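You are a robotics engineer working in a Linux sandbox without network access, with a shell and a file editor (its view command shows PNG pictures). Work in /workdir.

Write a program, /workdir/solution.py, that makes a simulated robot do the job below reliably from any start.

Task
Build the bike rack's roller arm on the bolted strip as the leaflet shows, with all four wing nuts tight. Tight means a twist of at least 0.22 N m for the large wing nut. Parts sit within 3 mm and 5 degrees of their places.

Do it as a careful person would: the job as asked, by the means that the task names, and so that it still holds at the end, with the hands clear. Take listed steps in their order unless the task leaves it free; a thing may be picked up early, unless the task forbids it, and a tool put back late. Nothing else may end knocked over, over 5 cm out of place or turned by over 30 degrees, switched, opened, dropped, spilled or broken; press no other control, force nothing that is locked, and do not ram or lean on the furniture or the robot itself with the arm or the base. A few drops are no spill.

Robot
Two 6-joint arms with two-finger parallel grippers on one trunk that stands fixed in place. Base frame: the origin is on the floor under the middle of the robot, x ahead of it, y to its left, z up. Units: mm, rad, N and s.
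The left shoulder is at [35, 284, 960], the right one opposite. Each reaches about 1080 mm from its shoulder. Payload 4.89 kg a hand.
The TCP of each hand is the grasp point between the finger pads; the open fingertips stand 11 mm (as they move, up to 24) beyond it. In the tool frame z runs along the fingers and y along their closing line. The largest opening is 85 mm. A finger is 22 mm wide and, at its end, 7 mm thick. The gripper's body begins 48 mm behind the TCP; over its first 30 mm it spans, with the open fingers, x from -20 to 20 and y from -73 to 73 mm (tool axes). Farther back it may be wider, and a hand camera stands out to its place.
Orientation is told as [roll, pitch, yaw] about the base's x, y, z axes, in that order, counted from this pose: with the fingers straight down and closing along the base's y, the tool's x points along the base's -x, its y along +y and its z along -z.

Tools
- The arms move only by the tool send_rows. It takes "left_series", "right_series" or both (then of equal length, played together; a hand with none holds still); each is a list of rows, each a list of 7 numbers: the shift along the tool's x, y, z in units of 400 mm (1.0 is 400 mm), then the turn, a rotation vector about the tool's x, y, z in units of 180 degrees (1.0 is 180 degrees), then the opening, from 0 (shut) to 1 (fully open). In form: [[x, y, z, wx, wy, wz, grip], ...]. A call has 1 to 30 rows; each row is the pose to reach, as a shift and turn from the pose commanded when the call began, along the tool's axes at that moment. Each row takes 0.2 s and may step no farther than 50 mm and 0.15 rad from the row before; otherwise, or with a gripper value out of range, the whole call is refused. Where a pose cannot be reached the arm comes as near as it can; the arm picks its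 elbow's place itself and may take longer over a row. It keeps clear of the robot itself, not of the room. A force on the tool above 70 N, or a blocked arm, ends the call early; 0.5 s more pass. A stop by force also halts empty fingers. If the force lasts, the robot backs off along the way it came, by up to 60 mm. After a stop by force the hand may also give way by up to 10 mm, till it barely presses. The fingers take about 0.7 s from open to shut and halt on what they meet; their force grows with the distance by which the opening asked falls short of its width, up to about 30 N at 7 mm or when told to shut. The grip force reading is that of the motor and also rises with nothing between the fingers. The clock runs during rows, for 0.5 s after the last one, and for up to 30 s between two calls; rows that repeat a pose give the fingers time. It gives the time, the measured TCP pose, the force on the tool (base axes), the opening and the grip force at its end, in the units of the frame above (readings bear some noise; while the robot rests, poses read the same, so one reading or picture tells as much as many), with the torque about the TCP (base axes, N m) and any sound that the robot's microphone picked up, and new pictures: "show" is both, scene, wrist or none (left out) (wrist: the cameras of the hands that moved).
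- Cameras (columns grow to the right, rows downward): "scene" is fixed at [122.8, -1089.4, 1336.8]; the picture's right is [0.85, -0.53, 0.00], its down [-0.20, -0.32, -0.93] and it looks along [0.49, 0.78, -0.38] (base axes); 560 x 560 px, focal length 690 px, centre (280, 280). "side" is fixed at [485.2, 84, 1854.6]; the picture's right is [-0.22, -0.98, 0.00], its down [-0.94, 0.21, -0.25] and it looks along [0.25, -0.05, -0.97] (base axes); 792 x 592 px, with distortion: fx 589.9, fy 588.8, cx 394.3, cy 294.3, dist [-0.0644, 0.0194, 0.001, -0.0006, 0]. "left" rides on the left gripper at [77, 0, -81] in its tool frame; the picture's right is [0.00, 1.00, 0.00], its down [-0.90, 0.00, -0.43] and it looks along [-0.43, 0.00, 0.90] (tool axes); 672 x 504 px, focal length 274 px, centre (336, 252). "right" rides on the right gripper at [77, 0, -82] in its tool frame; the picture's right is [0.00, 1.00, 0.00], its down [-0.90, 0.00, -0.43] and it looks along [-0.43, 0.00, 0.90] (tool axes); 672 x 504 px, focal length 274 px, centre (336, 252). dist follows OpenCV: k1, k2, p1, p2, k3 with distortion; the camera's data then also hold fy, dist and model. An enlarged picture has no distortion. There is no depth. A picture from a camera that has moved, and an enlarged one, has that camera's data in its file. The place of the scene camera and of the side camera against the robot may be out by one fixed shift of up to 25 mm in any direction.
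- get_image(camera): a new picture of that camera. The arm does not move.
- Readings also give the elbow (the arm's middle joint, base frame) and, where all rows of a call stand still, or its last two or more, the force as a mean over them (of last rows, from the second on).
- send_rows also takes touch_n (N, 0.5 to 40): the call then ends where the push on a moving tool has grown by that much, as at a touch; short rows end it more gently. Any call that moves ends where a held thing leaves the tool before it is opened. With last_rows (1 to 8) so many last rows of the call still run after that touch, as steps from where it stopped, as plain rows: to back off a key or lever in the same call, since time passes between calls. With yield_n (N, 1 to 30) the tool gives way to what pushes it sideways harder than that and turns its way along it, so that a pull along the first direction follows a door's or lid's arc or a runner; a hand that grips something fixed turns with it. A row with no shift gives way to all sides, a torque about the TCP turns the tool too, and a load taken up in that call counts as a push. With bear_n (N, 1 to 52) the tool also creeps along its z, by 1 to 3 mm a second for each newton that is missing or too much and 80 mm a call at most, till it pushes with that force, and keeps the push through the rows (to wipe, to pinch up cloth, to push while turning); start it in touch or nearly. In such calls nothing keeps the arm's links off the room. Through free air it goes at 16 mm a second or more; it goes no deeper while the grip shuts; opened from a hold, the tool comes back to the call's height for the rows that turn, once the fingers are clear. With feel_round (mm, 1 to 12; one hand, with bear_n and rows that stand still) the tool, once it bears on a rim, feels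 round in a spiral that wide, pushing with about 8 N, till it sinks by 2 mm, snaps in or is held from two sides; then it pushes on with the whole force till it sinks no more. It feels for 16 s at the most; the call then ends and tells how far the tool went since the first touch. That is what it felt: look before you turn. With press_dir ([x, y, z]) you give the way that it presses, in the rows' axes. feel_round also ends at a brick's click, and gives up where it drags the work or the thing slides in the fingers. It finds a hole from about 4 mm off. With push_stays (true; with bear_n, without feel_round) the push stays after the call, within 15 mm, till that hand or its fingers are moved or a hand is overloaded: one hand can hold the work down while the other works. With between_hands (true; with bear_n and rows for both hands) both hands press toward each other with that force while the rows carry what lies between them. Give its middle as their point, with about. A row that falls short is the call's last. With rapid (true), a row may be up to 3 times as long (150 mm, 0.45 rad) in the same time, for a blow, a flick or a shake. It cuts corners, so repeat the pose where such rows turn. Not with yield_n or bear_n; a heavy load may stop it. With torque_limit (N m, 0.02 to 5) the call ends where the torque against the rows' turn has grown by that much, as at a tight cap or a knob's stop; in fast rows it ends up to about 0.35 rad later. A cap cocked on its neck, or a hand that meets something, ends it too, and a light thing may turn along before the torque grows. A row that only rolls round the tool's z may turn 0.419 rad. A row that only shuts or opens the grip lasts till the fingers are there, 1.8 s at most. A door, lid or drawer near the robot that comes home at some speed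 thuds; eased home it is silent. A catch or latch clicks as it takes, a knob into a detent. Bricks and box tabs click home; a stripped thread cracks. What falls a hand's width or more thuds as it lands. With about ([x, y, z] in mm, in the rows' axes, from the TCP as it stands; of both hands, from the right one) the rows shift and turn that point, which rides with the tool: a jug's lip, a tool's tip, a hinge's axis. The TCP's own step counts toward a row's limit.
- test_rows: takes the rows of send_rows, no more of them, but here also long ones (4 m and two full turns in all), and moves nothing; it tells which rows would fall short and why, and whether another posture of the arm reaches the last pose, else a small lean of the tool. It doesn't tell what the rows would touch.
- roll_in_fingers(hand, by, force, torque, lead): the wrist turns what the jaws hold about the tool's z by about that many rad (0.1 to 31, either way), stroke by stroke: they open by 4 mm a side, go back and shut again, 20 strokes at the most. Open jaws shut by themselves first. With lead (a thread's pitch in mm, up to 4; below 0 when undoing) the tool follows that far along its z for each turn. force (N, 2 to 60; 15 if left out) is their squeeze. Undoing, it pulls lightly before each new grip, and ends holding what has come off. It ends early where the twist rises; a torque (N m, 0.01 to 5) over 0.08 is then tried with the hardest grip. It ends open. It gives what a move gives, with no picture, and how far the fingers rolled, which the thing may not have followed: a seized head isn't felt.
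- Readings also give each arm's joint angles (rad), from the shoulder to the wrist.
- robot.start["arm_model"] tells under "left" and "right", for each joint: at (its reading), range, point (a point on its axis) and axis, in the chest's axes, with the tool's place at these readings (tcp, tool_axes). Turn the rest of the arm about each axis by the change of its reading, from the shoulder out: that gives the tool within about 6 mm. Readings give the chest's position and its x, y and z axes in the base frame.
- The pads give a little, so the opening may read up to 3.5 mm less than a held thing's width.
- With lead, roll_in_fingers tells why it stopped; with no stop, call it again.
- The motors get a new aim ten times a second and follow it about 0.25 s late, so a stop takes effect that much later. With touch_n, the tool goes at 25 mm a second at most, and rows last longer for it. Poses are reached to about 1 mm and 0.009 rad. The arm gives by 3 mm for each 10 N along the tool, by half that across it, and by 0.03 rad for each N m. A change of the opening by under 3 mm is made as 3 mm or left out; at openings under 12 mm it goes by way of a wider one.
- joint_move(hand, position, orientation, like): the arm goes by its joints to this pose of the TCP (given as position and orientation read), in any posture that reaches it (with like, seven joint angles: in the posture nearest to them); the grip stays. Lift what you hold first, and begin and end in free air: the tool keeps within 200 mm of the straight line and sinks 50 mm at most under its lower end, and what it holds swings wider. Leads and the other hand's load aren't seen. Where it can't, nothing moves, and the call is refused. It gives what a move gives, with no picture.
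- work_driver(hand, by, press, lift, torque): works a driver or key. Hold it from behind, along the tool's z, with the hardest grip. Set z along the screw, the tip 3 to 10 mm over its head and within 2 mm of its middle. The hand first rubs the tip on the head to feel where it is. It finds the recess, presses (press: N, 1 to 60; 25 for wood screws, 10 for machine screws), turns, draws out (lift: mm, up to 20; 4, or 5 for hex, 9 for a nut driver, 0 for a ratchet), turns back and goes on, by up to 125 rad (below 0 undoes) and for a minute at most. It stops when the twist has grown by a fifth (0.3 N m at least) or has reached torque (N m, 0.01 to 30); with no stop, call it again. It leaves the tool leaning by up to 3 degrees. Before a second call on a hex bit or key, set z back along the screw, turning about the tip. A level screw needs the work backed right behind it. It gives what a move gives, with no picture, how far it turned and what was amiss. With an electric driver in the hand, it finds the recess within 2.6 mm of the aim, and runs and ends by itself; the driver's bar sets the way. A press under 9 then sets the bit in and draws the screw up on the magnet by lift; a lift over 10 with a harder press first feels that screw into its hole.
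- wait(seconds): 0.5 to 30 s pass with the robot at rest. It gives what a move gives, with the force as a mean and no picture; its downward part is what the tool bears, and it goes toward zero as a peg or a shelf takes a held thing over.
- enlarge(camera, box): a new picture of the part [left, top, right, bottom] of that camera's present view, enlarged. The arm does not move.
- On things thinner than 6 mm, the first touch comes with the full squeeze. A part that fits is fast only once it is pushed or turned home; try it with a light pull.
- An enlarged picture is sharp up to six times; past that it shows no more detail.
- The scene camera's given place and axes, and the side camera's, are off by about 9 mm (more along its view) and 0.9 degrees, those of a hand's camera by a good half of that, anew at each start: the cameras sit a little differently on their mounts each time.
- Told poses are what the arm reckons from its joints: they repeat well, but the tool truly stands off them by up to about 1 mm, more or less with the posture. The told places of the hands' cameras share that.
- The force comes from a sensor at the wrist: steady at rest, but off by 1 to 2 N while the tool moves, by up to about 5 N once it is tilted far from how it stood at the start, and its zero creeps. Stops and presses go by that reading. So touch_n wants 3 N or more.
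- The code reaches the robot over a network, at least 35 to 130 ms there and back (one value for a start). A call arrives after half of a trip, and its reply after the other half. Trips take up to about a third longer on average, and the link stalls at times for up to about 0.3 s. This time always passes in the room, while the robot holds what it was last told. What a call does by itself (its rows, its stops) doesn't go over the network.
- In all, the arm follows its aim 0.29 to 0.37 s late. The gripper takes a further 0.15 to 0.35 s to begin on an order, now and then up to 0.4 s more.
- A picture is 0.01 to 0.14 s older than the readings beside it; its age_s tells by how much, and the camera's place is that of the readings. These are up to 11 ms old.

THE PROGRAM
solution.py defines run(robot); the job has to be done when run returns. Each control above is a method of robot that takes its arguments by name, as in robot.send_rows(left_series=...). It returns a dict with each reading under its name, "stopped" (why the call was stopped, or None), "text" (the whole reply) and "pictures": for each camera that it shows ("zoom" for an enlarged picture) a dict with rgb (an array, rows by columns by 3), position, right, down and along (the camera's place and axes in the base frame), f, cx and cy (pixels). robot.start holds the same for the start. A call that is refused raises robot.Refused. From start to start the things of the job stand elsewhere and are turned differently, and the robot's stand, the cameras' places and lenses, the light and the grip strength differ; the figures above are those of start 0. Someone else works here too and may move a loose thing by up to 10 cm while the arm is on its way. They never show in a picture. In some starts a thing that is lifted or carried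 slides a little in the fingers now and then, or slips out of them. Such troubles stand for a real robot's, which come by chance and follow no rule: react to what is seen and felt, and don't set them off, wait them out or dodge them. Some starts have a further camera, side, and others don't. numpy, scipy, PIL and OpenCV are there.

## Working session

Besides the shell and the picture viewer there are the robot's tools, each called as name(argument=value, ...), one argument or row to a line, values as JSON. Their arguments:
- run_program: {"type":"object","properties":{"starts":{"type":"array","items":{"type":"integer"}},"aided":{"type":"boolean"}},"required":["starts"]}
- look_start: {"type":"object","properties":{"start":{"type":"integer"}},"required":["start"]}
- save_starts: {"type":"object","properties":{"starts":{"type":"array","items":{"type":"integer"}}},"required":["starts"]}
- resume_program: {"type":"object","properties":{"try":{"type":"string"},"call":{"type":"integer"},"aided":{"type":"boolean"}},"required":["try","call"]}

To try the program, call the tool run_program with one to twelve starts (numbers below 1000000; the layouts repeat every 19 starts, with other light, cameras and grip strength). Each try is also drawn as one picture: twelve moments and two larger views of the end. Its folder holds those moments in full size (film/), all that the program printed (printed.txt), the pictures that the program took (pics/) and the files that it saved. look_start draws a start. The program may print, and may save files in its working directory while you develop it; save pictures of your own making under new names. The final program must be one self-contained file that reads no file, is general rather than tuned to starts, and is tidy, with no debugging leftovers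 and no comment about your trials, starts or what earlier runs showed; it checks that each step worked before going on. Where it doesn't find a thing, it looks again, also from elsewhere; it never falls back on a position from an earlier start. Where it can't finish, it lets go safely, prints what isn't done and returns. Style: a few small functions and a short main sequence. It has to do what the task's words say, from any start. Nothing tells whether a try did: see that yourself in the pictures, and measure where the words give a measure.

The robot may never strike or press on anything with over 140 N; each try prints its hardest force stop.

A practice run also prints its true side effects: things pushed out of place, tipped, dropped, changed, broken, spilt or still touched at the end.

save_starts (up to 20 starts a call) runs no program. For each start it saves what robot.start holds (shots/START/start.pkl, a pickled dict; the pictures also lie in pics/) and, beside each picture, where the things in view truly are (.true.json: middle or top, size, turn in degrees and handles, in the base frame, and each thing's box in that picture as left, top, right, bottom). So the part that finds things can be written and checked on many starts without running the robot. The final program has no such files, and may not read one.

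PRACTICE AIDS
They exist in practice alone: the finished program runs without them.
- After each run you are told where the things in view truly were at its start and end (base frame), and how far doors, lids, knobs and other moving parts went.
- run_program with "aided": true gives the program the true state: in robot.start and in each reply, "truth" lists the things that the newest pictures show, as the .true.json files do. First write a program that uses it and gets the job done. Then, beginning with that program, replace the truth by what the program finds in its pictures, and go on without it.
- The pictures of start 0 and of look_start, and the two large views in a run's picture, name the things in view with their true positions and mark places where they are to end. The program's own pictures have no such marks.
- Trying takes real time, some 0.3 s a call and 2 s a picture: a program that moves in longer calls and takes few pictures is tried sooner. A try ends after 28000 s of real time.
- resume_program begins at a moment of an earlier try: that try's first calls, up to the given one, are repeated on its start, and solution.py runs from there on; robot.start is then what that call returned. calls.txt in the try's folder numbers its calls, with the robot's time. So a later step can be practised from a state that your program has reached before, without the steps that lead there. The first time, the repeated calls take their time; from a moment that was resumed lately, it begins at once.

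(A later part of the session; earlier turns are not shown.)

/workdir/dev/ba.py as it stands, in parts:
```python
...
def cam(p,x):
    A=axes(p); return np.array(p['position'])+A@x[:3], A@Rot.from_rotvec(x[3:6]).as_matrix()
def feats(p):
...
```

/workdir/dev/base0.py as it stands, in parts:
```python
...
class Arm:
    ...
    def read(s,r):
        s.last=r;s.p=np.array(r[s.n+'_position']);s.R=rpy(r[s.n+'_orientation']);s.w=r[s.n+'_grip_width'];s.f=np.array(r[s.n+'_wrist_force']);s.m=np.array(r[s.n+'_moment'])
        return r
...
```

View /workdir/tmp/s1.png

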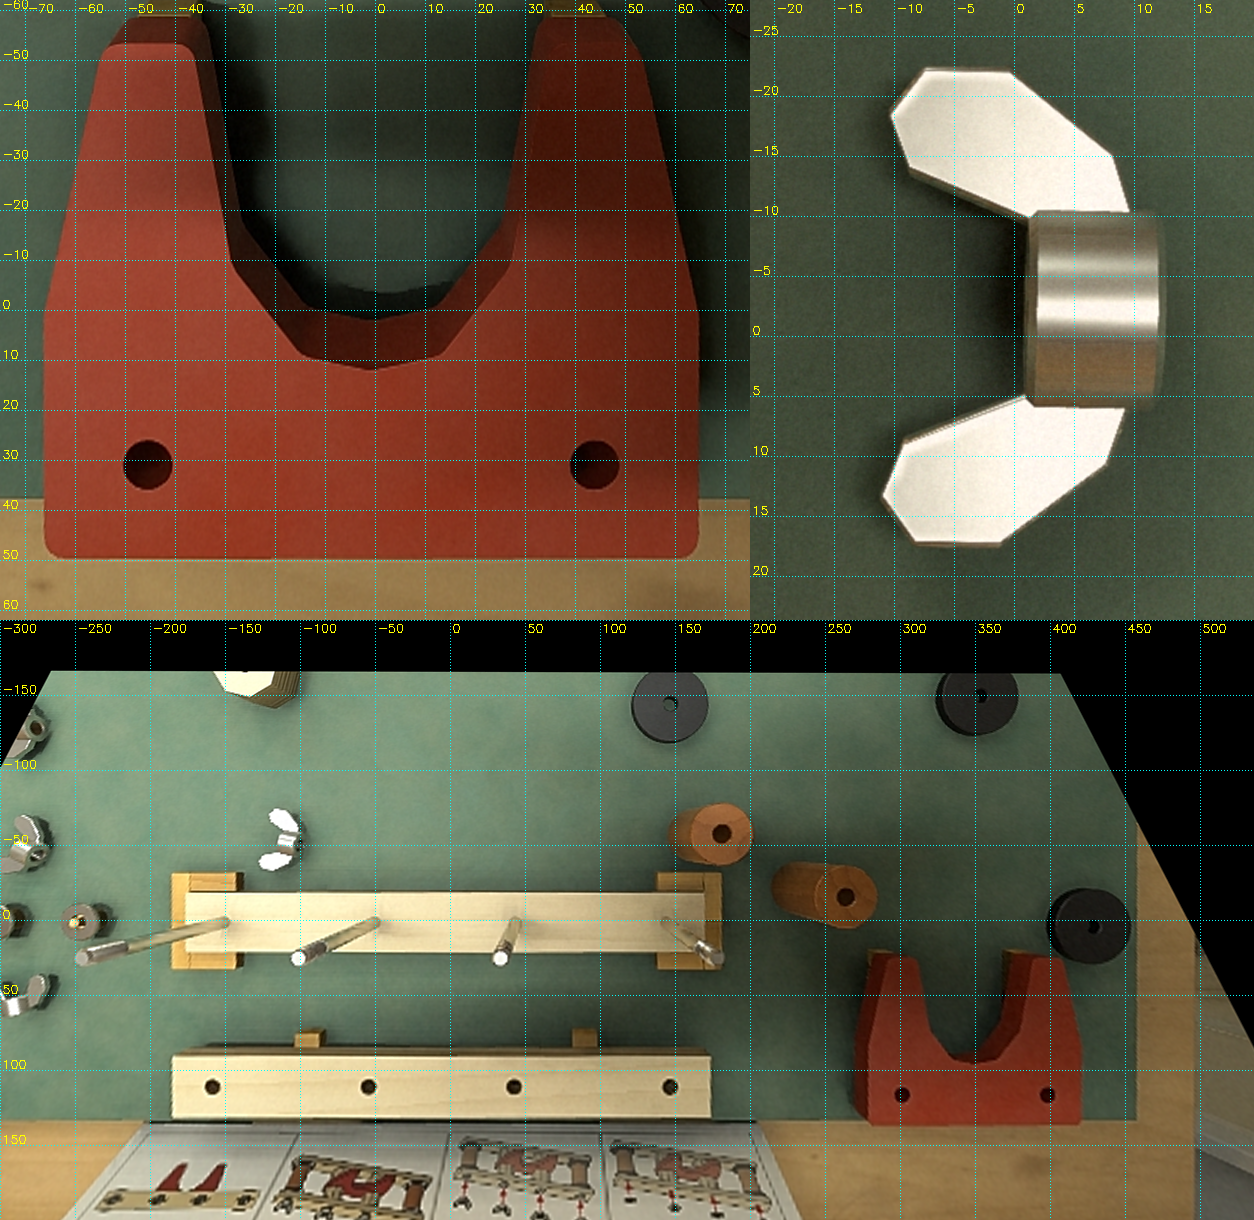

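```bash
cd /workdir; mkdir -p src; cat > src/1_geom.py <<'E'
import itertools

import cv2
import numpy as np
from scipy.optimize import least_squares
from scipy.spatial.transform import Rotation

# ---------------------------------------------------------------- poses (4 x 4, mm)

X, Y, Z = np.eye(3)


def unit(v):
    return v / np.linalg.norm(v, axis=-1, keepdims=True)


def turn(axis, degrees=None):
    """Rotation about an axis by degrees, or by a rotation vector."""
    return Rotation.from_rotvec(axis if degrees is None else np.radians(degrees) * np.asarray(axis)).as_matrix()


def rotvec(R):
    return Rotation.from_matrix(R).as_rotvec()


def swing(a, b):
    """The shortest rotation that takes direction a to direction b."""
    return Rotation.align_vectors([b], [a])[0].as_matrix()


def pose(p=(0, 0, 0), R=np.eye(3)):
    T = np.eye(4)
    T[:3, :3], T[:3, 3] = R, p
    return T


def inv(T):
    return pose(-T[:3, :3].T @ T[:3, 3], T[:3, :3].T)


def apply(T, points):
    return np.asarray(points, float) @ T[:3, :3].T + T[:3, 3]


def shifted(T, by):
    return pose(T[:3, 3] + by, T[:3, :3])


def heading(v):
    return np.degrees(np.arctan2(v[1], v[0]))


def lean_of(T):
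    return np.degrees(np.arccos(np.clip(abs(T[2, 2]), 0, 1)))
E
cat > src/2_edges.py <<'E'


# ---------------------------------------------------------------- edge models and their fit to pictures

def ring(radius, n=40, at=(0, 0)):
    a = (np.arange(n) + 0.5) * 2 * np.pi / n
    return np.c_[np.cos(a), np.sin(a)] * radius + at


def rectangle(dx, dy):
    return np.array([[dx, -dy], [dx, dy], [-dx, dy], [-dx, -dy]], float)


def mirrored(half):
    """A whole outline from its half on the side of positive y."""
    half = np.array(half, float)
    return np.vstack([half, [(x, -y) for x, y in half[::-1] if y]])


class Shape:
    """A body made of prisms: points along its edges, and its convex pieces."""

    def __init__(self, step=1.5):
        self.step, self.hulls, self.corners = step, [], []
        self.edges = np.zeros((0, 13))  # point, tangent, both face normals, seen only in outline

    def edge(self, a, b, n1, n2, T, smooth=False):
        n = max(1, round(np.linalg.norm(b - a) / self.step))
        points = apply(T, a + (b - a) * (np.arange(n)[:, None] + 0.5) / n)
        rest = np.r_[T[:3, :3] @ unit(b - a), T[:3, :3] @ n1, T[:3, :3] @ n2, smooth]
        self.edges = np.vstack([self.edges, np.c_[points, np.tile(rest, (n, 1))]])

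    def prism(self, outline, z0, z1, T=np.eye(4), convex=True, bevel=0.0):
        flat = np.c_[outline, np.zeros(len(outline))]
        following = np.roll(flat, -1, 0)
        normals = unit(np.cross(following - flat, Z))
        for a, b, n, before in zip(flat, following, normals, np.roll(normals, 1, 0)):
            self.edge(a + (z1 - bevel) * Z, b + (z1 - bevel) * Z, n, Z, T)
            self.edge(a + (z0 + bevel) * Z, b + (z0 + bevel) * Z, n, -Z, T)
            self.edge(a + (z0 + bevel) * Z, a + (z1 - bevel) * Z, n, before, T, smooth=True)
        self.corners.append(apply(T, np.vstack([flat + z0 * Z, flat + z1 * Z])))
        if convex:
            N = np.vstack([normals, Z, -Z]) @ T[:3, :3].T
            self.hulls.append((N, np.r_[(normals * flat).sum(1), z1, -z0] + N @ T[:3, 3]))
        return self

    def hole(self, radius, z0, z1, at=(0, 0)):
        rim = np.c_[ring(radius, 24, at), np.zeros(24)]
        for a, b in zip(rim, np.roll(rim, -1, 0)):
            self.edge(a + z1 * Z, b + z1 * Z, Z, Z, np.eye(4))
            self.edge(a + z0 * Z, b + z0 * Z, -Z, -Z, np.eye(4))
        return self

    def hides(self, points, eye, margin):
        """Which points lie behind the body, grown by margin, as seen from eye."""
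        hidden = np.zeros(len(points), bool)
        for N, d in self.hulls:
            rate, room = (eye - points) @ N.T, d + margin - points @ N.T
            t = room / np.where(abs(rate) < 1e-9, 1e-9, rate)
            hidden |= np.where(rate < 0, t, 0).max(1).clip(0) < np.where(rate >= 0, t, 1).min(1)
        return hidden


class View:
    """A picture with its camera; `screens` are the (shape, pose) pairs known to stand in the way."""

    def __init__(self, picture, mount=np.eye(4), screens=()):
        axes = Rotation.from_matrix(np.c_[picture["right"], picture["down"], picture["along"]]).as_matrix()
        self.told = pose(picture["position"], axes)
        self.T, self.screens = self.told @ mount, screens
        self.f, self.centre = picture["f"], np.array([picture["cx"], picture["cy"]]) - 0.5
        self.rgb = np.asarray(picture["rgb"], np.float32)[..., :3]
        self.tone = np.sqrt(cv2.GaussianBlur(self.rgb, (0, 0), 0.8) + 8)

    def project(self, points):
        q = apply(inv(self.T), points)
        return q[..., :2] / np.maximum(q[..., 2:], 1) * self.f + self.centre

    def inside(self, uv, border=3):
        return ((uv > border) & (uv < np.array(self.rgb.shape[1::-1]) - 1 - border)).all(-1)

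    def sample(self, image, uv):
        uv = uv.astype(np.float32)
        return cv2.remap(image, uv[..., 0], uv[..., 1], cv2.INTER_LINEAR, borderMode=cv2.BORDER_REPLICATE)

    def screened(self, points, margin=1.0):
        hidden = ~self.inside(self.project(points))
        for shape, T in self.screens:
            hidden |= shape.hides(apply(inv(T), points), apply(inv(T), self.T[:3, 3]), margin)
        return hidden

    def visible_edges(self, shape, T):
        """The shape's edge points that can be seen, their pixels and the normals there."""
        eye, e = apply(inv(T), self.T[:3, 3]), shape.edges
        front1, front2 = (((eye - e[:, :3]) * e[:, k:k + 3]).sum(1) > 0 for k in (6, 9))
        e = e[np.where(e[:, 12] > 0, front1 ^ front2, front1 | front2)]
        e = e[~shape.hides(e[:, :3], eye, -0.25) & ~self.screened(apply(T, e[:, :3]))]
        uv = self.project(apply(T, e[:, :3]))
        along = unit(self.project(apply(T, e[:, :3] + 0.1 * e[:, 3:6])) - uv + 1e-9)
        return e[:, :3], uv, along[:, ::-1] * [1, -1]

    def find_edges(self, shape, T, reach):
        """For each visible edge point the best edge in the picture within reach (mm).

        Gives the points, the pixels found, the normals, the edges' clearness (0 to 1) and pixels per mm."""
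        points, uv, normal = self.visible_edges(shape, T)
        if not len(points):
            return points, uv, normal, np.zeros(0), 1.0
        scale = self.f / np.median(apply(inv(self.T) @ T, points)[:, 2])
        span = max(reach * scale, 1.5)
        s = np.arange(-int(span) - 2, int(span) + 3)
        line = uv[:, None] + s[None, :, None] * normal[:, None]
        profile = sum(self.sample(self.tone, line + k * normal[:, None, ::-1] * [1, -1]) for k in (-2, 0, 2)) / 3
        slope = np.linalg.norm(profile[:, 2:] - profile[:, :-2], axis=2)
        left, mid, right, s = slope[:, :-2], slope[:, 1:-1], slope[:, 2:], s[2:-2]
        clear = np.where((mid >= left) & (mid > right), mid ** 2 / (mid ** 2 + 0.5 ** 2), 0)
        best = (clear * np.exp(-(s / span) ** 2)).argmax(1)
        a, b, c, clear = (v[np.arange(len(best)), best] for v in (left, mid, right, clear))
        offset = s[best] + np.clip(0.5 * (c - a) / np.maximum(2 * b - a - c, 1e-6), -0.5, 0.5)
        return points, uv + offset[:, None] * normal, normal, clear, scale


def misfit(view, T, found):
    """Distances (mm) of the model's points from the edges found for them."""
    points, uv, normal, _, scale = found
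    return ((view.project(apply(T, points)) - uv) * normal).sum(1) / scale


def nudged(T, x):
    return pose(T[:3, 3] + x[:3], turn(x[3:]) @ T[:3, :3])


def fit(shape, T, views, slack, reaches=(3, 2, 1.2, 0.7, 0.5)):
    """Fit a shape's pose to the views. slack: how far it may shift (3 x mm) and turn (3 x degrees).

    Gives the pose and the share of the shape's edges that the pictures bear out."""
    sigma, x = np.r_[slack[:3], np.radians(slack[3:])] + 1e-6, np.zeros(6)
    steps, share = np.diag([0.1] * 3 + [0.002] * 3), 0.0
    for reach in reaches:
        found = [view.find_edges(shape, nudged(T, x), reach) for view in views]
        clear = np.concatenate([f[3] for f in found])
        if len(clear) < 12:
            return T, 0.0

        def errors(at):
            return np.concatenate([misfit(v, nudged(T, at), f) for v, f in zip(views, found)])

        e = errors(x)
        J = np.stack([(errors(x + d) - e) / d.sum() for d in steps], 1)
        dx = np.zeros(6)
        for width in (1, 0.5, 0.3):
            w = clear / (1 + ((e + J @ dx) / (width * reach)) ** 2) ** 2 / (0.5 * reach) ** 2
            dx = -np.linalg.solve(J.T * w @ J + np.diag(sigma ** -2), J.T * w @ e + x / sigma ** 2)
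        x += dx
        tolerance = max(0.25, 0.7 / min(f[4] for f in found if len(f[0])))
        share = np.mean(clear * np.exp(-0.5 * ((e + J @ dx) / tolerance) ** 2))
    return nudged(T, x), share
E
cat > dev/off.py <<'E'
# offline helpers
import glob, json, sys, os
for _f in sorted(glob.glob('/workdir/src/[0-9]*.py')): exec(compile(open(_f).read(),_f,'exec'))
np.set_printoptions(precision=2,suppress=True,linewidth=170)
def load(f):
    p=json.load(open(f[:-4]+'.json')); p['rgb']=cv2.imread(f)[:,:,::-1].copy(); return p
def draw(view,items,k=1,crop=None):
    im=cv2.resize(view.rgb[:,:,::-1].astype(np.uint8),None,fx=k,fy=k,interpolation=cv2.INTER_CUBIC); U=[]
    for s,T in items:
        _,uv,_=view.visible_edges(s,T); U.append(uv)
        for u in (uv+0.5)*k-0.5: cv2.circle(im,tuple((u*16).astype(int)),14,(255,0,255),-1,cv2.LINE_AA,4)
    if crop:
        U=np.vstack(U)*k
        if len(U)==0: U=np.array([[336*k,252*k]])
        c=(U.min(0)+U.max(0))/2; r=max((U.max(0)-U.min(0)).max()*0.65,30)
        im=cv2.resize(cv2.getRectSubPix(im,(int(2*r),int(2*r)),tuple(map(float,c))),(crop,crop),interpolation=cv2.INTER_AREA)
    return im
def sheet(ims,cols,out='tmp/s1.png'):
    ims=list(ims)
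    while len(ims)%cols: ims.append(np.zeros_like(ims[0]))
    cv2.imwrite(out,np.vstack([np.hstack(ims[i:i+cols]) for i in range(0,len(ims),cols)]))
def label(im,t,y=14):
    cv2.putText(im,t,(3,y),0,0.45,(0,0,0),3); cv2.putText(im,t,(3,y),0,0.45,(0,255,255),1); return im
E
cat > dev/geo1.py <<'E'
exec(open('dev/off.py').read())
fs=sorted(glob.glob('runs/004_start5/pics/*.png'))[4:]
def models(g):
    L,W,a,b,hr,H,br,bh=g
    cover=Shape(3).prism(rectangle(W,L),0,H)
    for y in (-a,-b,b,a): cover.hole(hr,0,H,(0,y))
    return cover
def bolt(r,h): return Shape(1.5).prism(ring(r,24),h-22,h,bevel=0.8)
for off in (0,21):
    x=np.load(f'tmp/cal5_{off}.npy'); M=pose(x[:3],turn(x[3:]))
    V=[View(load(f),M) for f in fs[off:off+18]][1::2]
    g=np.array([166.5,19,141,45,5,15,4,0]); cover=models(g)
    T,s=fit(cover,pose([770,-65,764]),V,[5,5,5,2,2,2]); print(T[:3,3],np.degrees(rotvec(T[:3,:3])),s)
    # joint mount + pose
    for reach in (1.5,1,0.7):
        F=[v.find_edges(cover,T,reach) for v in V]
        def res(x):
            out=[]
            for v,f in zip(V,F):
                v.T=v.told@M@pose(x[:3],turn(x[3:6])); out.append(misfit(v,nudged(T,x[6:]),f)*np.sqrt(f[3]))
            return np.concatenate(out)
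        r=least_squares(res,np.zeros(12),loss='cauchy',f_scale=0.2,x_scale=[1,1,1,.003,.003,.003]*2); e=res(r.x)
        M=M@pose(r.x[:3],turn(r.x[3:6])); T=nudged(T,r.x[6:])
    print('mount',M[:3,3],np.degrees(rotvec(M[:3,:3])),'cover',T[:3,3],np.degrees(rotvec(T[:3,:3])),np.median(abs(e)))
    np.save(f'tmp/M5_{off}.npy',M)
    for v in V:
        Tv,s=fit(cover,T,[v],[5,5,0,0,0,2],(1,0.7,.5)); print('   view',(Tv-T)[:2,3],np.degrees(rotvec(Tv[:3,:3]@T[:3,:3].T))[2].round(3),round(s,2),end=';')
    print()
    for y in (-141,-45,45,141):
        best=max((fit(Shape().hole(r,0,0),T@pose([0,y,15]),V,[2,2,2,0,0,0],(1,.7,.5))+(r,) for r in (4.5,4.75,5,5.25)),key=lambda t:t[1]); print(' hole',apply(inv(T),best[0][:3,3]),best[1:])
    B=[]
    for y in (-141,-45,45,141):
        best=max((fit(bolt(r,0),pose([670,-65+y,h]),V,[3,3,3,0,0,0])+(r,) for h in range(865,895,4) for r in (3.8,4)),key=lambda t:t[1]); print(' bolt',best[0][:3,3],best[1:]); B.append((bolt(4,0),best[0]))
    S=Shape(3).prism(rectangle(19,166.5),0,15); Ts,s=fit(S,pose([670,-65,752]),V,[5,5,5,2,2,2]); print('strip',Ts[:3,3],np.degrees(rotvec(Ts[:3,:3])),s)
sheet([draw(v,[(cover,T),(S,Ts)]+B) for v in V[:2]],2)
E
time python3 dev/geo1.py
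```

```text
[768.67 -65.91 763.49] [-0.03  0.26  0.  ] 0.8198752021001923
mount [ 2.45 -2.07  0.7 ] [0.39 0.17 0.36] cover [768.96 -65.74 763.63] [-0.06 -0.11 -0.01] 0.10375739797195405
   view [0.16 0.06] -0.011 0.89;   view [-0.12 -0.01] -0.038 0.86;   view [-0.06  0.13] 0.005 0.89;   view [-0.09  0.18] -0.009 0.89;   view [-0.03 -0.05] -0.005 0.7;   view [ 0.11 -0.02] -0.013 0.84;   view [-0.11 -0.35] 0.01 0.91;   view [ 0.1  -0.26] 0.04 0.76;   view [-0.01  0.11] -0.0 0.87;
 hole [   0.06 -141.8    14.78] (np.float64(0.9692251787848564), 4.75)
 hole [  0.07 -45.27  14.71] (np.float64(0.9614108762750808), 4.75)
 hole [ 0.07 44.87 14.81] (np.float64(0.9593823985153662), 4.75)
 hole [  0.06 141.52  14.93] (np.float64(0.9523620052902553), 4.75)
 bolt [ 670. -206.  865.] (0.0, 3.8)
 bolt [ 668.94 -110.96  870.2 ] (np.float64(0.6822252472868676), 4)
 bolt [668.91 -20.84 870.18] (np.float64(0.6543077701623808), 4)
 bolt [668.91  75.71 870.18] (np.float64(0.6652894437359418), 4)
strip [669.57 -65.83 751.28] [ 0.17 -2.57  0.04] 0.7345758299286469
[768.14 -64.94 762.81] [-0.04 -0.24  0.15] 0.8006947854977489
mount [-3.04  1.15  2.1 ] [-0.    0.27 -0.66] cover [768.39 -65.17 762.71] [-0.08 -0.65  0.2 ] 0.08393711818381105
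   view [ 0.15 -0.  ] 0.024 0.88;   view [-0.15 -0.07] 0.054 0.82;   view [-0.1  -0.04] 0.002 0.77;   view [0.03 0.09] 0.016 0.89;   view [-0.11  0.04] 0.005 0.75;   view [-0.03  0.04] -0.025 0.86;   view [-0.02 -0.2 ] -0.012 0.88;   view [ 0.03 -0.12] 0.014 0.65;   view [0.09 0.03] 0.005 0.86;
 hole [   0.01 -141.51   14.8 ] (np.float64(0.9254163711067319), 4.75)
 hole [ -0.04 -44.79  15.09] (np.float64(0.9457767004982152), 4.75)
 hole [ 0.05 45.37 14.99] (np.float64(0.9202793352394624), 4.75)
 hole [ -0.07 141.86  15.14] (np.float64(0.9174794079207131), 4.5)
 bolt [ 668.73 -206.94  869.59] (np.float64(0.6025700377659728), 4)
 bolt [ 668.32 -110.19  869.31] (np.float64(0.5620037335601258), 4)
 bolt [668.07 -20.05 869.24] (np.float64(0.686120890288505), 4)
 bolt [670.  76. 865.] (0.0, 3.8)
strip [668.53 -65.38 750.59] [-0.2  -1.38  0.17] 0.7034964208935244
real	0m6.710s
user	0m6.504s
sys	0m0.471s
```

View /workdir/tmp/s1.png

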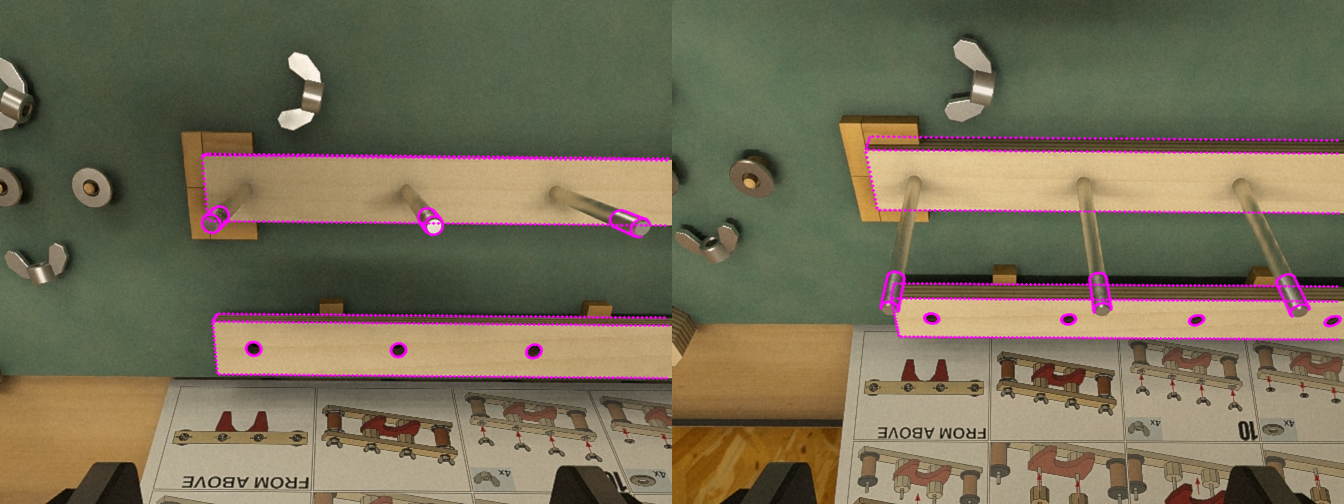

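```bash
cd /workdir; cat > dev/geo2.py <<'E'
exec(open('dev/off.py').read())
from scipy.spatial import cKDTree
def shapefit(mk,g,insts,reaches=(1.5,1,.7,.5,.4),free=(1,1,1,1,1,1),gs=1.0):
    g=np.array(g,float); Ts=[T for T,_ in insts]; ng=len(g); free=np.array(free,float)
    for reach in reaches:
        S=mk(g); tree=cKDTree(S.edges[:,:3]); D=[]
        for k in range(ng):
            for d in (1e-3,-1e-3):
                h=g.copy();h[k]+=d; E=mk(h).edges
                if len(E)==len(S.edges): break
            D.append((E[:,:3]-S.edges[:,:3])/d)
        D=np.array(D)
        F=[[v.find_edges(S,T,reach) for v in V] for T,(_,V) in zip(Ts,insts)]
        def res(x):
            out=[x[:ng]*0.1/gs]
            for i,(T,(_,V)) in enumerate(zip(Ts,insts)):
                xi=x[ng+6*i:ng+6*i+6]; out.append(xi*[.01,.01,.01,.3,.3,.3])
                for v,f in zip(V,F[i]):
                    if len(f[0])==0: continue
                    idx=tree.query(f[0])[1]; P=f[0]+np.einsum('k,knj->nj',x[:ng],D[:,idx])
                    out.append(misfit(v,nudged(T,xi*free),(P,)+f[1:])*np.sqrt(f[3]))
            return np.concatenate(out)
        r=least_squares(res,np.zeros(ng+6*len(Ts)),loss='cauchy',f_scale=0.25*reach,max_nfev=12)
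        g=g+r.x[:ng]; Ts=[nudged(T,r.x[ng+6*i:ng+6*i+6]*free) for i,T in enumerate(Ts)]
    return g,Ts
ML,MR=np.load('tmp/M5_0.npy'),np.load('tmp/M5_21.npy')
fs=sorted(glob.glob('runs/004_start5/pics/*.png'))[4:]
VL=[View(load(f),ML) for f in fs[0:18]][1::2]; VR=[View(load(f),MR) for f in fs[21:39]][1::2]
v3=lambda n,M: View(load(glob.glob(f'runs/003_start5/pics/{n:03d}_*.png')[0]),M)
if __name__=='__main__':
    ims=[]
    def nut(g):
        r,h,t,hr=g[:4]; W=g[4:].reshape(-1,2)
        S=Shape(1).prism(ring(r,32),0,h,bevel=0.6).hole(hr,0,h)
        for s in (1,-1): S.prism(np.vstack([W,[[6.5,6]]]),-t,t,pose(R=np.c_[s*Y,Z,s*X]))
        return S
    g=[8,11.5,1.6,4.2, 7.5,3.0, 12.5,4.7, 19.7,13.3, 19.7,20.3, 15.7,23, 11.3,21.5, 7.3,11.5]
    N=[View(load(f),MR) for f in fs[-12:]]
    R1=np.c_[Z,X,Y]@np.diag([1,-1,-1]); 
    def lie(p,yaw): return pose(p,turn(Z,yaw)@turn(Y,90))
    T1=lie([542.7,-332.3,759],-91); 
    S=nut(np.array(g,float))
    T1,s=fit(S,T1,N[:6],[3,3,3,10,10,10]); print(s)
    T2,s=max((fit(S,lie([620+a,-322+b,759],y),N[6:],[3,3,3,10,10,10]) for a in (0,5,10) for b in (-8,-4,0) for y in (-120,)),key=lambda t:t[1]); print(s)
    g,Ts=shapefit(nut,g,[(T1,N[:6]),(T2,N[6:])]); print('nut',g)
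    for T in Ts: print(T[:3,3],'axis',T[:3,2],'span',T[:3,1])
    ims+=[draw(v,[(nut(g),T)],1,300) for v,T in zip(N,[Ts[0]]*6+[Ts[1]]*6)][::2]
    def disc(g,n=40): return Shape(1.5).prism(ring(g[0],n),0,g[1]).hole(g[2],0,g[1])
    g,Ts=shapefit(disc,[25,8,4.8],[(pose([498,383,751.3]),[v3(12,ML),v3(13,ML)]),(pose([673,357,751.3]),VL+[v3(9,ML),v3(10,ML)]),(pose([527,80,751.3]),VL+[v3(3,ML)])],free=(1,1,1,0,0,0)); print('flange',g,[T[:3,3] for T in Ts]); ims.append(draw(v3(13,ML),[(disc(g),Ts[0])],1,300))
    g,Ts=shapefit(disc,[17,60,4.8],[(pose([613,97,751.3]),VL+[v3(4,ML),v3(9,ML)]),(pose([648,166,751.3]),VL+[v3(4,ML),v3(9,ML)])],free=(1,1,1,0,0,0)); print('roller',g,[T[:3,3] for T in Ts]); ims.append(draw(v3(4,ML),[(disc(g),Ts[0])],1,300))
    o=lambda g:disc(g,8)
    g,Ts=shapefit(o,[20,30.5,4.8],[(pose([x-1.5,y,750.6],turn(Z,a)),VR+[v3(17,MR),v3(21,MR),v3(22,MR),v3(23,MR)]) for x,y,a in ((510,-184,-59),(801,-414,-45),(523,-476,87),(587,-492,56))],free=(1,1,1,0,0,1),reaches=(2,2,1.5,1,.7,.5)); print('spacer',g,[(T[:3,3],heading(T[:3,0]).round(1)) for T in Ts]); ims.append(draw(v3(17,MR),[(o(g),Ts[3])],2,300))
    def wash(g): return Shape(1.5).prism(ring(g[0]),0,g[1],bevel=.5).hole(g[2],0,g[1])
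    g,Ts=shapefit(wash,[12,3,5],[(pose([668.4,-355,762.7]),[v3(k,MR) for k in (18,19,22,23)]+N[6:]+VR)],free=(1,1,1,0,0,0)); print('washer',g,[T[:3,3] for T in Ts]); ims.append(draw(v3(22,MR),[(wash(g),Ts[0])],1,300))
    def fork(g): return Shape(2).prism(mirrored(np.vstack([g[3:].reshape(-1,2),[[g[2],0]]])),0,15,convex=False).hole(g[0],0,15,(0,g[1])).hole(g[0],0,15,(0,-g[1]))
    g,Ts=shapefit(fork,[4.8,45,-19.3, 19,65.8, -31,65.8, -85,54, -85,36, -41,28, -22,14],[(pose([773,264,763.4]),VL+[v3(9,ML),v3(10,ML)])],free=(1,1,1,0,0,1)); print('fork',g,[T[:3,3] for T in Ts]); ims.append(draw(v3(10,ML),[(fork(g),Ts[0])],1,300))
    def bolt(g): return Shape(1.5).prism(ring(g[0],24),-g[1],-g[2]).hole(g[3],0,0)
    g,Ts=shapefit(bolt,[4,22,1,3],[(pose([668.9,75.7,870.5]),VL+[v3(4,ML),v3(5,ML)]),(pose([668.9,-20.8,870.5]),VL+[v3(4,ML),v3(6,ML)])],free=(1,1,1,0,0,0)); print('bolt',g,[T[:3,3] for T in Ts]); ims.append(draw(v3(5,ML),[(bolt(g),Ts[0])],1,300))
    sheet(ims,6)
E
time python3 dev/geo2.py
```

```text
0.6288525145379613
0.5742200488495256
nut [ 8.44 11.71  2.11  4.2   7.67  2.87 12.93  4.6  19.67 13.18 19.72 20.35 15.84 23.19 11.64 21.72  7.79 12.8 ]
[ 542.76 -332.27  759.4 ] axis [-0.02 -1.    0.  ] span [ 1.   -0.02 -0.  ]
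[ 626.07 -331.85  758.58] axis [-0.45 -0.89  0.04] span [ 0.89 -0.45  0.  ]
flange [24.88  6.42  4.63] [array([497.62, 383.06, 753.59]), array([672.46, 357.07, 753.09]), array([526.89,  80.01, 752.86])]
roller [17.48 58.54  5.09] [array([612.84,  97.25, 752.58]), array([647.89, 166.4 , 752.34])]
spacer [20.09 30.61  4.52] [(array([ 508.19, -185.13,  751.38]), np.float64(-58.5)), (array([ 799.96, -413.63,  751.66]), np.float64(-45.9)), (array([ 521.65, -476.64,  752.01]), np.float64(87.6)), (array([ 585.7 , -492.17,  752.18]), np.float64(56.3))]
washer [11.92  2.68  5.06] [array([ 668.54, -354.97,  763.51])]
fork [  4.63  45.05 -19.23  18.67  65.93 -30.05  66.11 -84.73  54.15 -84.94  35.99 -40.09  27.94 -22.37  14.11] [array([773.84, 264.26, 763.73])]
bolt [ 4.02 21.63  1.51  3.01] [array([668.88,  75.74, 870.76]), array([668.91, -20.86, 870.75])]
real	0m16.056s
user	0m25.376s
sys	0m0.550s
```

View /workdir/tmp/s1.png

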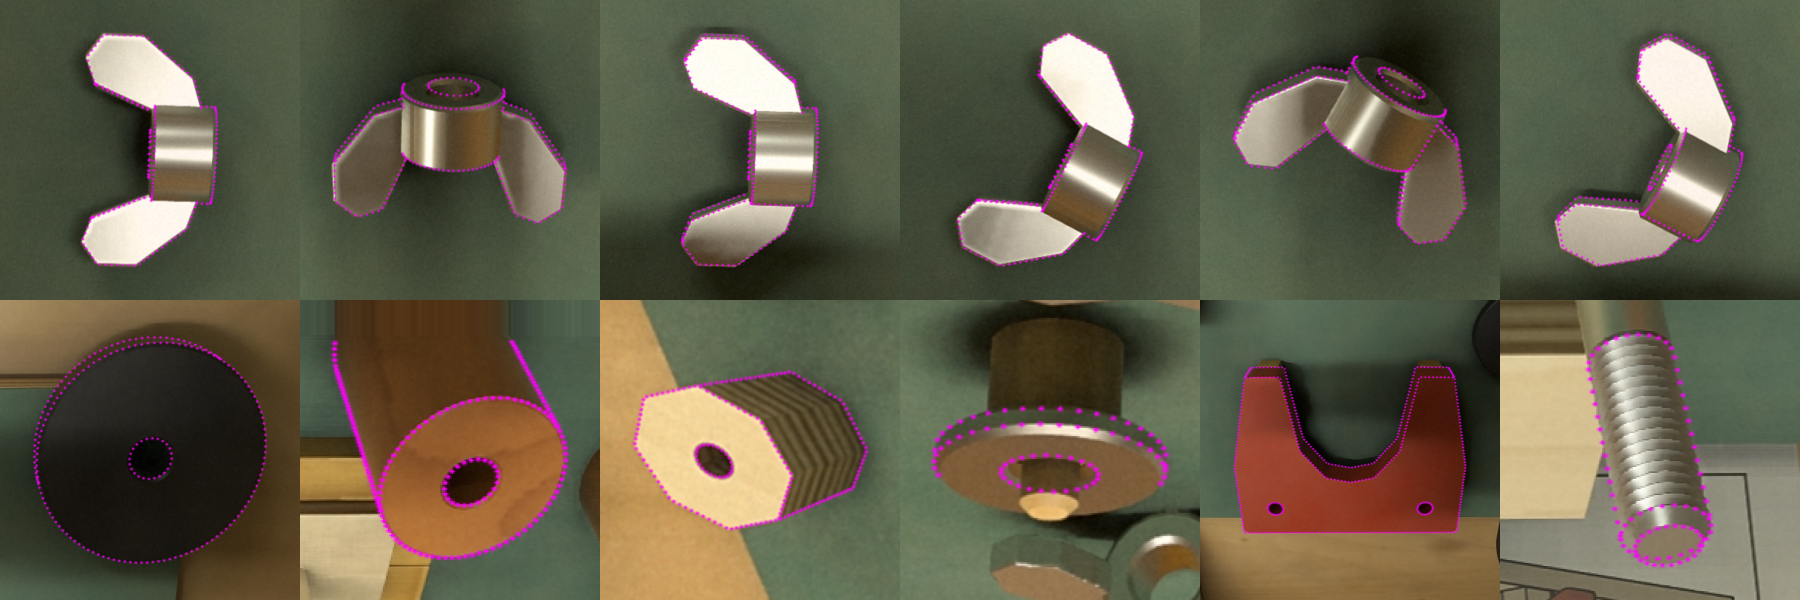

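```bash
cd /workdir
python3 - <<'E'
import pickle,numpy as np,cv2
ims=[]
for i in range(19):
    s=pickle.load(open(f'shots/{i}/start.pkl','rb'))
    for c in ('right',):
        im=s['pictures'][c]['rgb'][:,:,::-1][130:430].copy(); im=cv2.resize(im,(448,200),interpolation=cv2.INTER_AREA); cv2.putText(im,str(i),(4,20),0,0.7,(255,0,255),2); ims.append(im)
ims.append(ims[0]*0)
cv2.imwrite('tmp/s1.png',np.vstack([np.hstack(ims[i:i+4]) for i in range(0,20,4)]))
E
```

```text
(no output)
```

View /workdir/tmp/s1.png

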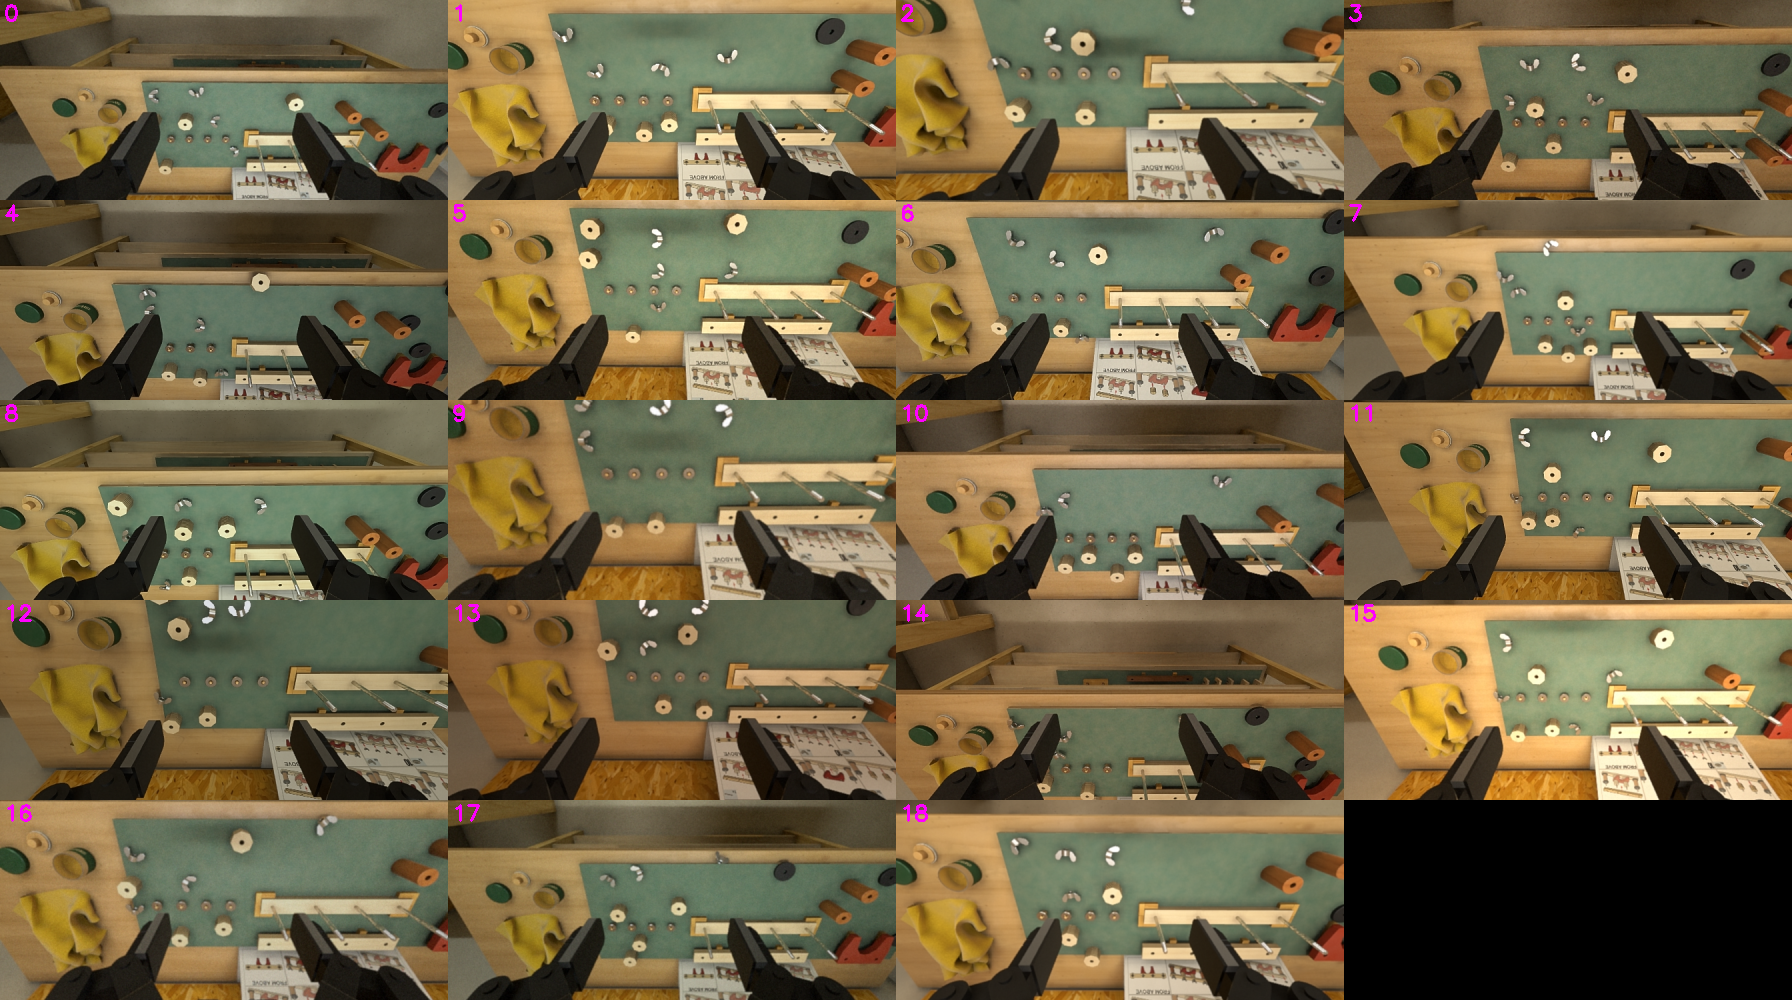

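```bash
cd /workdir; cat > src/4_arm.py <<'E'


# ---------------------------------------------------------------- the arms

FULL_OPENING = 85.0
DOWN = np.diag([-1.0, 1.0, -1.0])  # the tool's axes at roll, pitch and yaw zero
STRETCH_MARGIN = 6.0               # how far short of straight the arm stays
TWIST_LIMIT = 171.0                # the last joint's range, less a margin


def fingertip(opening):
    """How far the fingertips stand beyond the TCP."""
    return 24.3 - 57 * (1 - np.cos(np.arcsin((opening / 2 - 5.9) / 57)))


class Arm:
    """One arm with its gripper and camera."""

    def __init__(self, robot, side):
        self.robot, self.side = robot, side
        self.asked, self.mount = FULL_OPENING, np.eye(4)
        self.read(robot.start)
        camera = View(robot.start["pictures"][side])
        self.eye = inv(self.T) @ camera.told
        self.lens = camera.f, camera.centre + 0.5
        model = robot.start["arm_model"][side]
        points = np.array(model["point"]) + robot.start["chest position"]
        across = np.array(model["axis"][1])
        self.shoulder, self.offset = points[0], (points[6] - points[0]) @ across
        links = np.diff(points[[0, 3, 4]], axis=0)
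        self.length = np.linalg.norm(links - np.outer(links @ across, across), axis=1).sum()
        self.wrist = abs((points[6] - points[5]) @ model["axis"][5])
        self.hand = np.linalg.norm(np.cross(model["tcp"] - np.array(model["point"][5]), model["axis"][5]))

    def read(self, reply):
        R = Rotation.from_euler("xyz", reply[self.side + "_orientation"]).as_matrix() @ DOWN
        self.T = pose(reply[self.side + "_position"], R)
        self.width = reply[self.side + "_grip_width"]
        self.force = np.array(reply[self.side + "_wrist_force"])
        self.moment = np.array(reply[self.side + "_moment"])
        return reply

    def joints(self, p, z):
        """For a TCP and tool direction: the three wrist joints' places and the last joint's zero."""
        centre = p - self.hand * z
        out = (centre - self.shoulder)[:2]
        plane = np.arctan2(out[1], out[0]) - np.arcsin(np.clip(self.offset / np.linalg.norm(out), -1, 1))
        across = np.array([-np.sin(plane), np.cos(plane), 0])
        zero = unit(np.cross(z, across))
        bend = centre - self.wrist * zero
        return np.array([centre, bend, bend - self.offset * across]), zero

    def twist(self, T):
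        zero = self.joints(T[:3, 3], T[:3, 2])[1]
        return np.degrees(np.arctan2(np.cross(zero, T[:3, 0]) @ T[:3, 2], -zero @ T[:3, 0]))

    def tool_pose(self, p, z=-Z, twist=0.0):
        x = -turn(-z, twist) @ self.joints(np.asarray(p, float), z)[1]
        return pose(p, np.c_[x, np.cross(z, x), z])

    def spare_reach(self, T):
        first = self.joints(T[:3, 3], T[:3, 2])[0][2]
        return self.length - STRETCH_MARGIN - np.linalg.norm(first - self.shoulder)

    def reaches(self, T):
        return self.spare_reach(T) >= 0 and abs(self.twist(T)) <= TWIST_LIMIT

    def drawn_in(self, T):
        """The pose, drawn toward the shoulder as far as the reach demands."""
        for _ in range(20):
            if self.spare_reach(T) >= -1:
                break
            T = shifted(T, unit((self.shoulder - T[:3, 3]) * [1, 1, 0]) * (1 - self.spare_reach(T)))
        return T

    def between(self, A, B, step):
        """Poses from A to B that ease in and out and keep the last joint within its range."""
        tilt, a, b = rotvec(swing(A[:3, 2], B[:3, 2])), self.twist(A), self.twist(B)
        n = int(1.5 * np.linalg.norm(B[:3, 3] - A[:3, 3]) / step) + 1
        while True:
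            s = np.arange(1, n + 1) / n
            poses = [self.tool_pose(A[:3, 3] + k * (B - A)[:3, 3], turn(k * tilt) @ A[:3, 2], a + k * (b - a))
                     for k in s * s * (3 - 2 * s)]
            worst = max(np.linalg.norm(rotvec(P[:3, :3].T @ Q[:3, :3])) for P, Q in zip([A] + poses, poses))
            if worst < 0.125:
                return poses
            n = int(n * worst / 0.12) + 1

    def send(self, rows, **options):
        rows = [[*map(float, row), self.asked / FULL_OPENING] for row in rows]
        return self.read(self.robot.send_rows(**{self.side + "_series": rows}, **options))

    def follow(self, poses, **options):
        """Play the poses; gives why the arm stopped early, or None."""
        start = self.T
        while poses:
            steps = [inv(start) @ T for T in poses[:15 if len(poses) > 30 else 30]]
            rows = [np.r_[D[:3, 3] / 400, rotvec(D[:3, :3]) / np.pi] for D in steps]
            rows = list(itertools.takewhile(lambda row: np.linalg.norm(row[3:]) < 0.6, rows))
            stopped = self.send(rows, **options)["stopped"]
            if stopped:
                return stopped
            start, poses = poses[len(rows) - 1], poses[len(rows):]
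        return None

    def move(self, *targets, opening=None, step=45.0, **options):
        self.asked = self.asked if opening is None else float(np.clip(opening, 0, FULL_OPENING))
        poses = [self.T]
        for T in targets:
            poses += self.between(poses[-1], T, step)
        return self.follow(poses[1:] + poses[-1:] * (1 if options else 2), **options)

    def settle(self, T, within=0.2):
        for _ in range(3):
            D = inv(self.T) @ T
            if np.linalg.norm(D[:3, 3]) < within and np.linalg.norm(rotvec(D[:3, :3])) < 0.002:
                break
            self.move(T)

    def grip(self, opening):
        self.asked = float(np.clip(opening, 0, FULL_OPENING))
        self.send([np.zeros(6)] * 2)
        return self.width

    def look(self, target=None, size=None, screens=()):
        """A picture from the hand's camera, enlarged to show size (mm) about the target."""
        if target is None:
            reply = self.robot.get_image(camera=self.side)
            return View(reply["pictures"][self.side], self.mount, screens)
        f, centre = self.lens
        q = apply(inv(self.T @ self.eye @ self.mount), target)
        half = centre * np.clip(0.5 * size * f * np.linalg.norm(q) / q[2] ** 2 / centre[1], 1 / 6, 1)
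        middle = np.clip(centre + f * q[:2] / q[2], half, 2 * centre - half)
        box = [int(round(v)) for v in (*(middle - half), *(middle + half))]
        return View(self.robot.enlarge(camera=self.side, box=box)["pictures"]["zoom"], self.mount, screens)
E
cat > dev/mk.sh <<'E'
#!/bin/bash
# mk.sh [extra files...] : build solution.py from src + extras
cd /workdir; cat src/[0-9]*.py "$@" > solution.py; python3 -c "import ast;ast.parse(open('solution.py').read())"
E
chmod +x dev/mk.sh
python3 - <<'E' > dev/cal5.py
import numpy as np
print('CAL5=dict(left=np.array(%s),right=np.array(%s))'%(np.load('/workdir/tmp/M5_0.npy').round(6).tolist(),np.load('/workdir/tmp/M5_21.npy').round(6).tolist()))
E
cat > dev/e1.py <<'E'

def say(A,t,r=None): print(t,A.T[:3,3].round(1),'tw',round(A.twist(A.T)),'w',A.width,'F',A.force,'M',A.moment,r or '')
def run(robot):
    import time
    A=Arm(robot,'right'); A.mount=CAL5['right']; L=Arm(robot,'left')
    print(A.length,A.offset,A.wrist,A.hand,L.length,L.offset,L.wrist,L.hand)
    L.move(L.tool_pose([430,500,1050]))
    z0=751.1
    N=pose([542.76,-332.27,z0+8.25],np.c_[-Z*1.0,unit(np.array([1,-.02,0])),unit(np.array([-.02,-1,0]))]); N[:3,0]=np.cross(N[:3,1],N[:3,2])
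    if N[2,0]<0: N=N@pose(R=turn(Z,180))
    # grasp in nut frame: contact (0,0,16.8); tool leans toward wings, camera on the boss side
    th=50; z=-(np.cos(np.radians(th))*X+np.sin(np.radians(th))*Z); x=np.cross(Y,z)
    if x@X<0: x=-x
    R=np.c_[x,np.cross(z,x),z]
    c=np.array([-5.5,0,fingertip(39.4)-5.5])
    G=pose(np.array([0,0,16.8])-R@c,R)
    P=N@G; print(A.reaches(P),A.twist(P))
    A.move(shifted(P,[0,0,200]),shifted(P,[0,0,40]),opening=54); A.settle(shifted(P,[0,0,40])); say(A,'hover')
    A.look(N[:3,3],70)
    r=A.move(P,touch_n=5); say(A,'down',r); A.look(N[:3,3],70)
    A.grip(0); say(A,'shut'); A.look(N[:3,3],70)
    A.move(shifted(P,[0,0,150])); say(A,'up'); A.look((A.T@inv(G))[:3,3],70)
    U=pose([520,-100,z0],turn(Z,215)); Q=U@G; print(A.reaches(Q),A.twist(Q),Q[:3,2])
    A.move(shifted(Q,[0,0,150]),shifted(Q,[0,0,10])); A.settle(shifted(Q,[0,0,10])); say(A,'over'); A.look((A.T@inv(G))[:3,3],70)
    s=robot.start['pictures']['side']
    r=A.move(shifted(Q,[0,0,-3]),touch_n=3,step=2); say(A,'set',r)
    A.grip(54); A.look(U[:3,3],70)
    A.move(shifted(A.T,[0,0,100]))
    for yaw in (0,):
        G2=pose([0,0,11+fingertip(39.4)],turn(Z,180)@DOWN); P=U@G2
        A.move(shifted(P,[0,0,60])); A.settle(shifted(P,[0,0,60])); v=A.look(U[:3,3]+10*Z,70); say(A,'look')
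    robot.enlarge(camera='scene',box=[180,150,400,370]); robot.get_image(camera='scene'); robot.get_image(camera='side')
E
dev/mk.sh dev/cal5.py dev/e1.py
```

```text
(no output)
```

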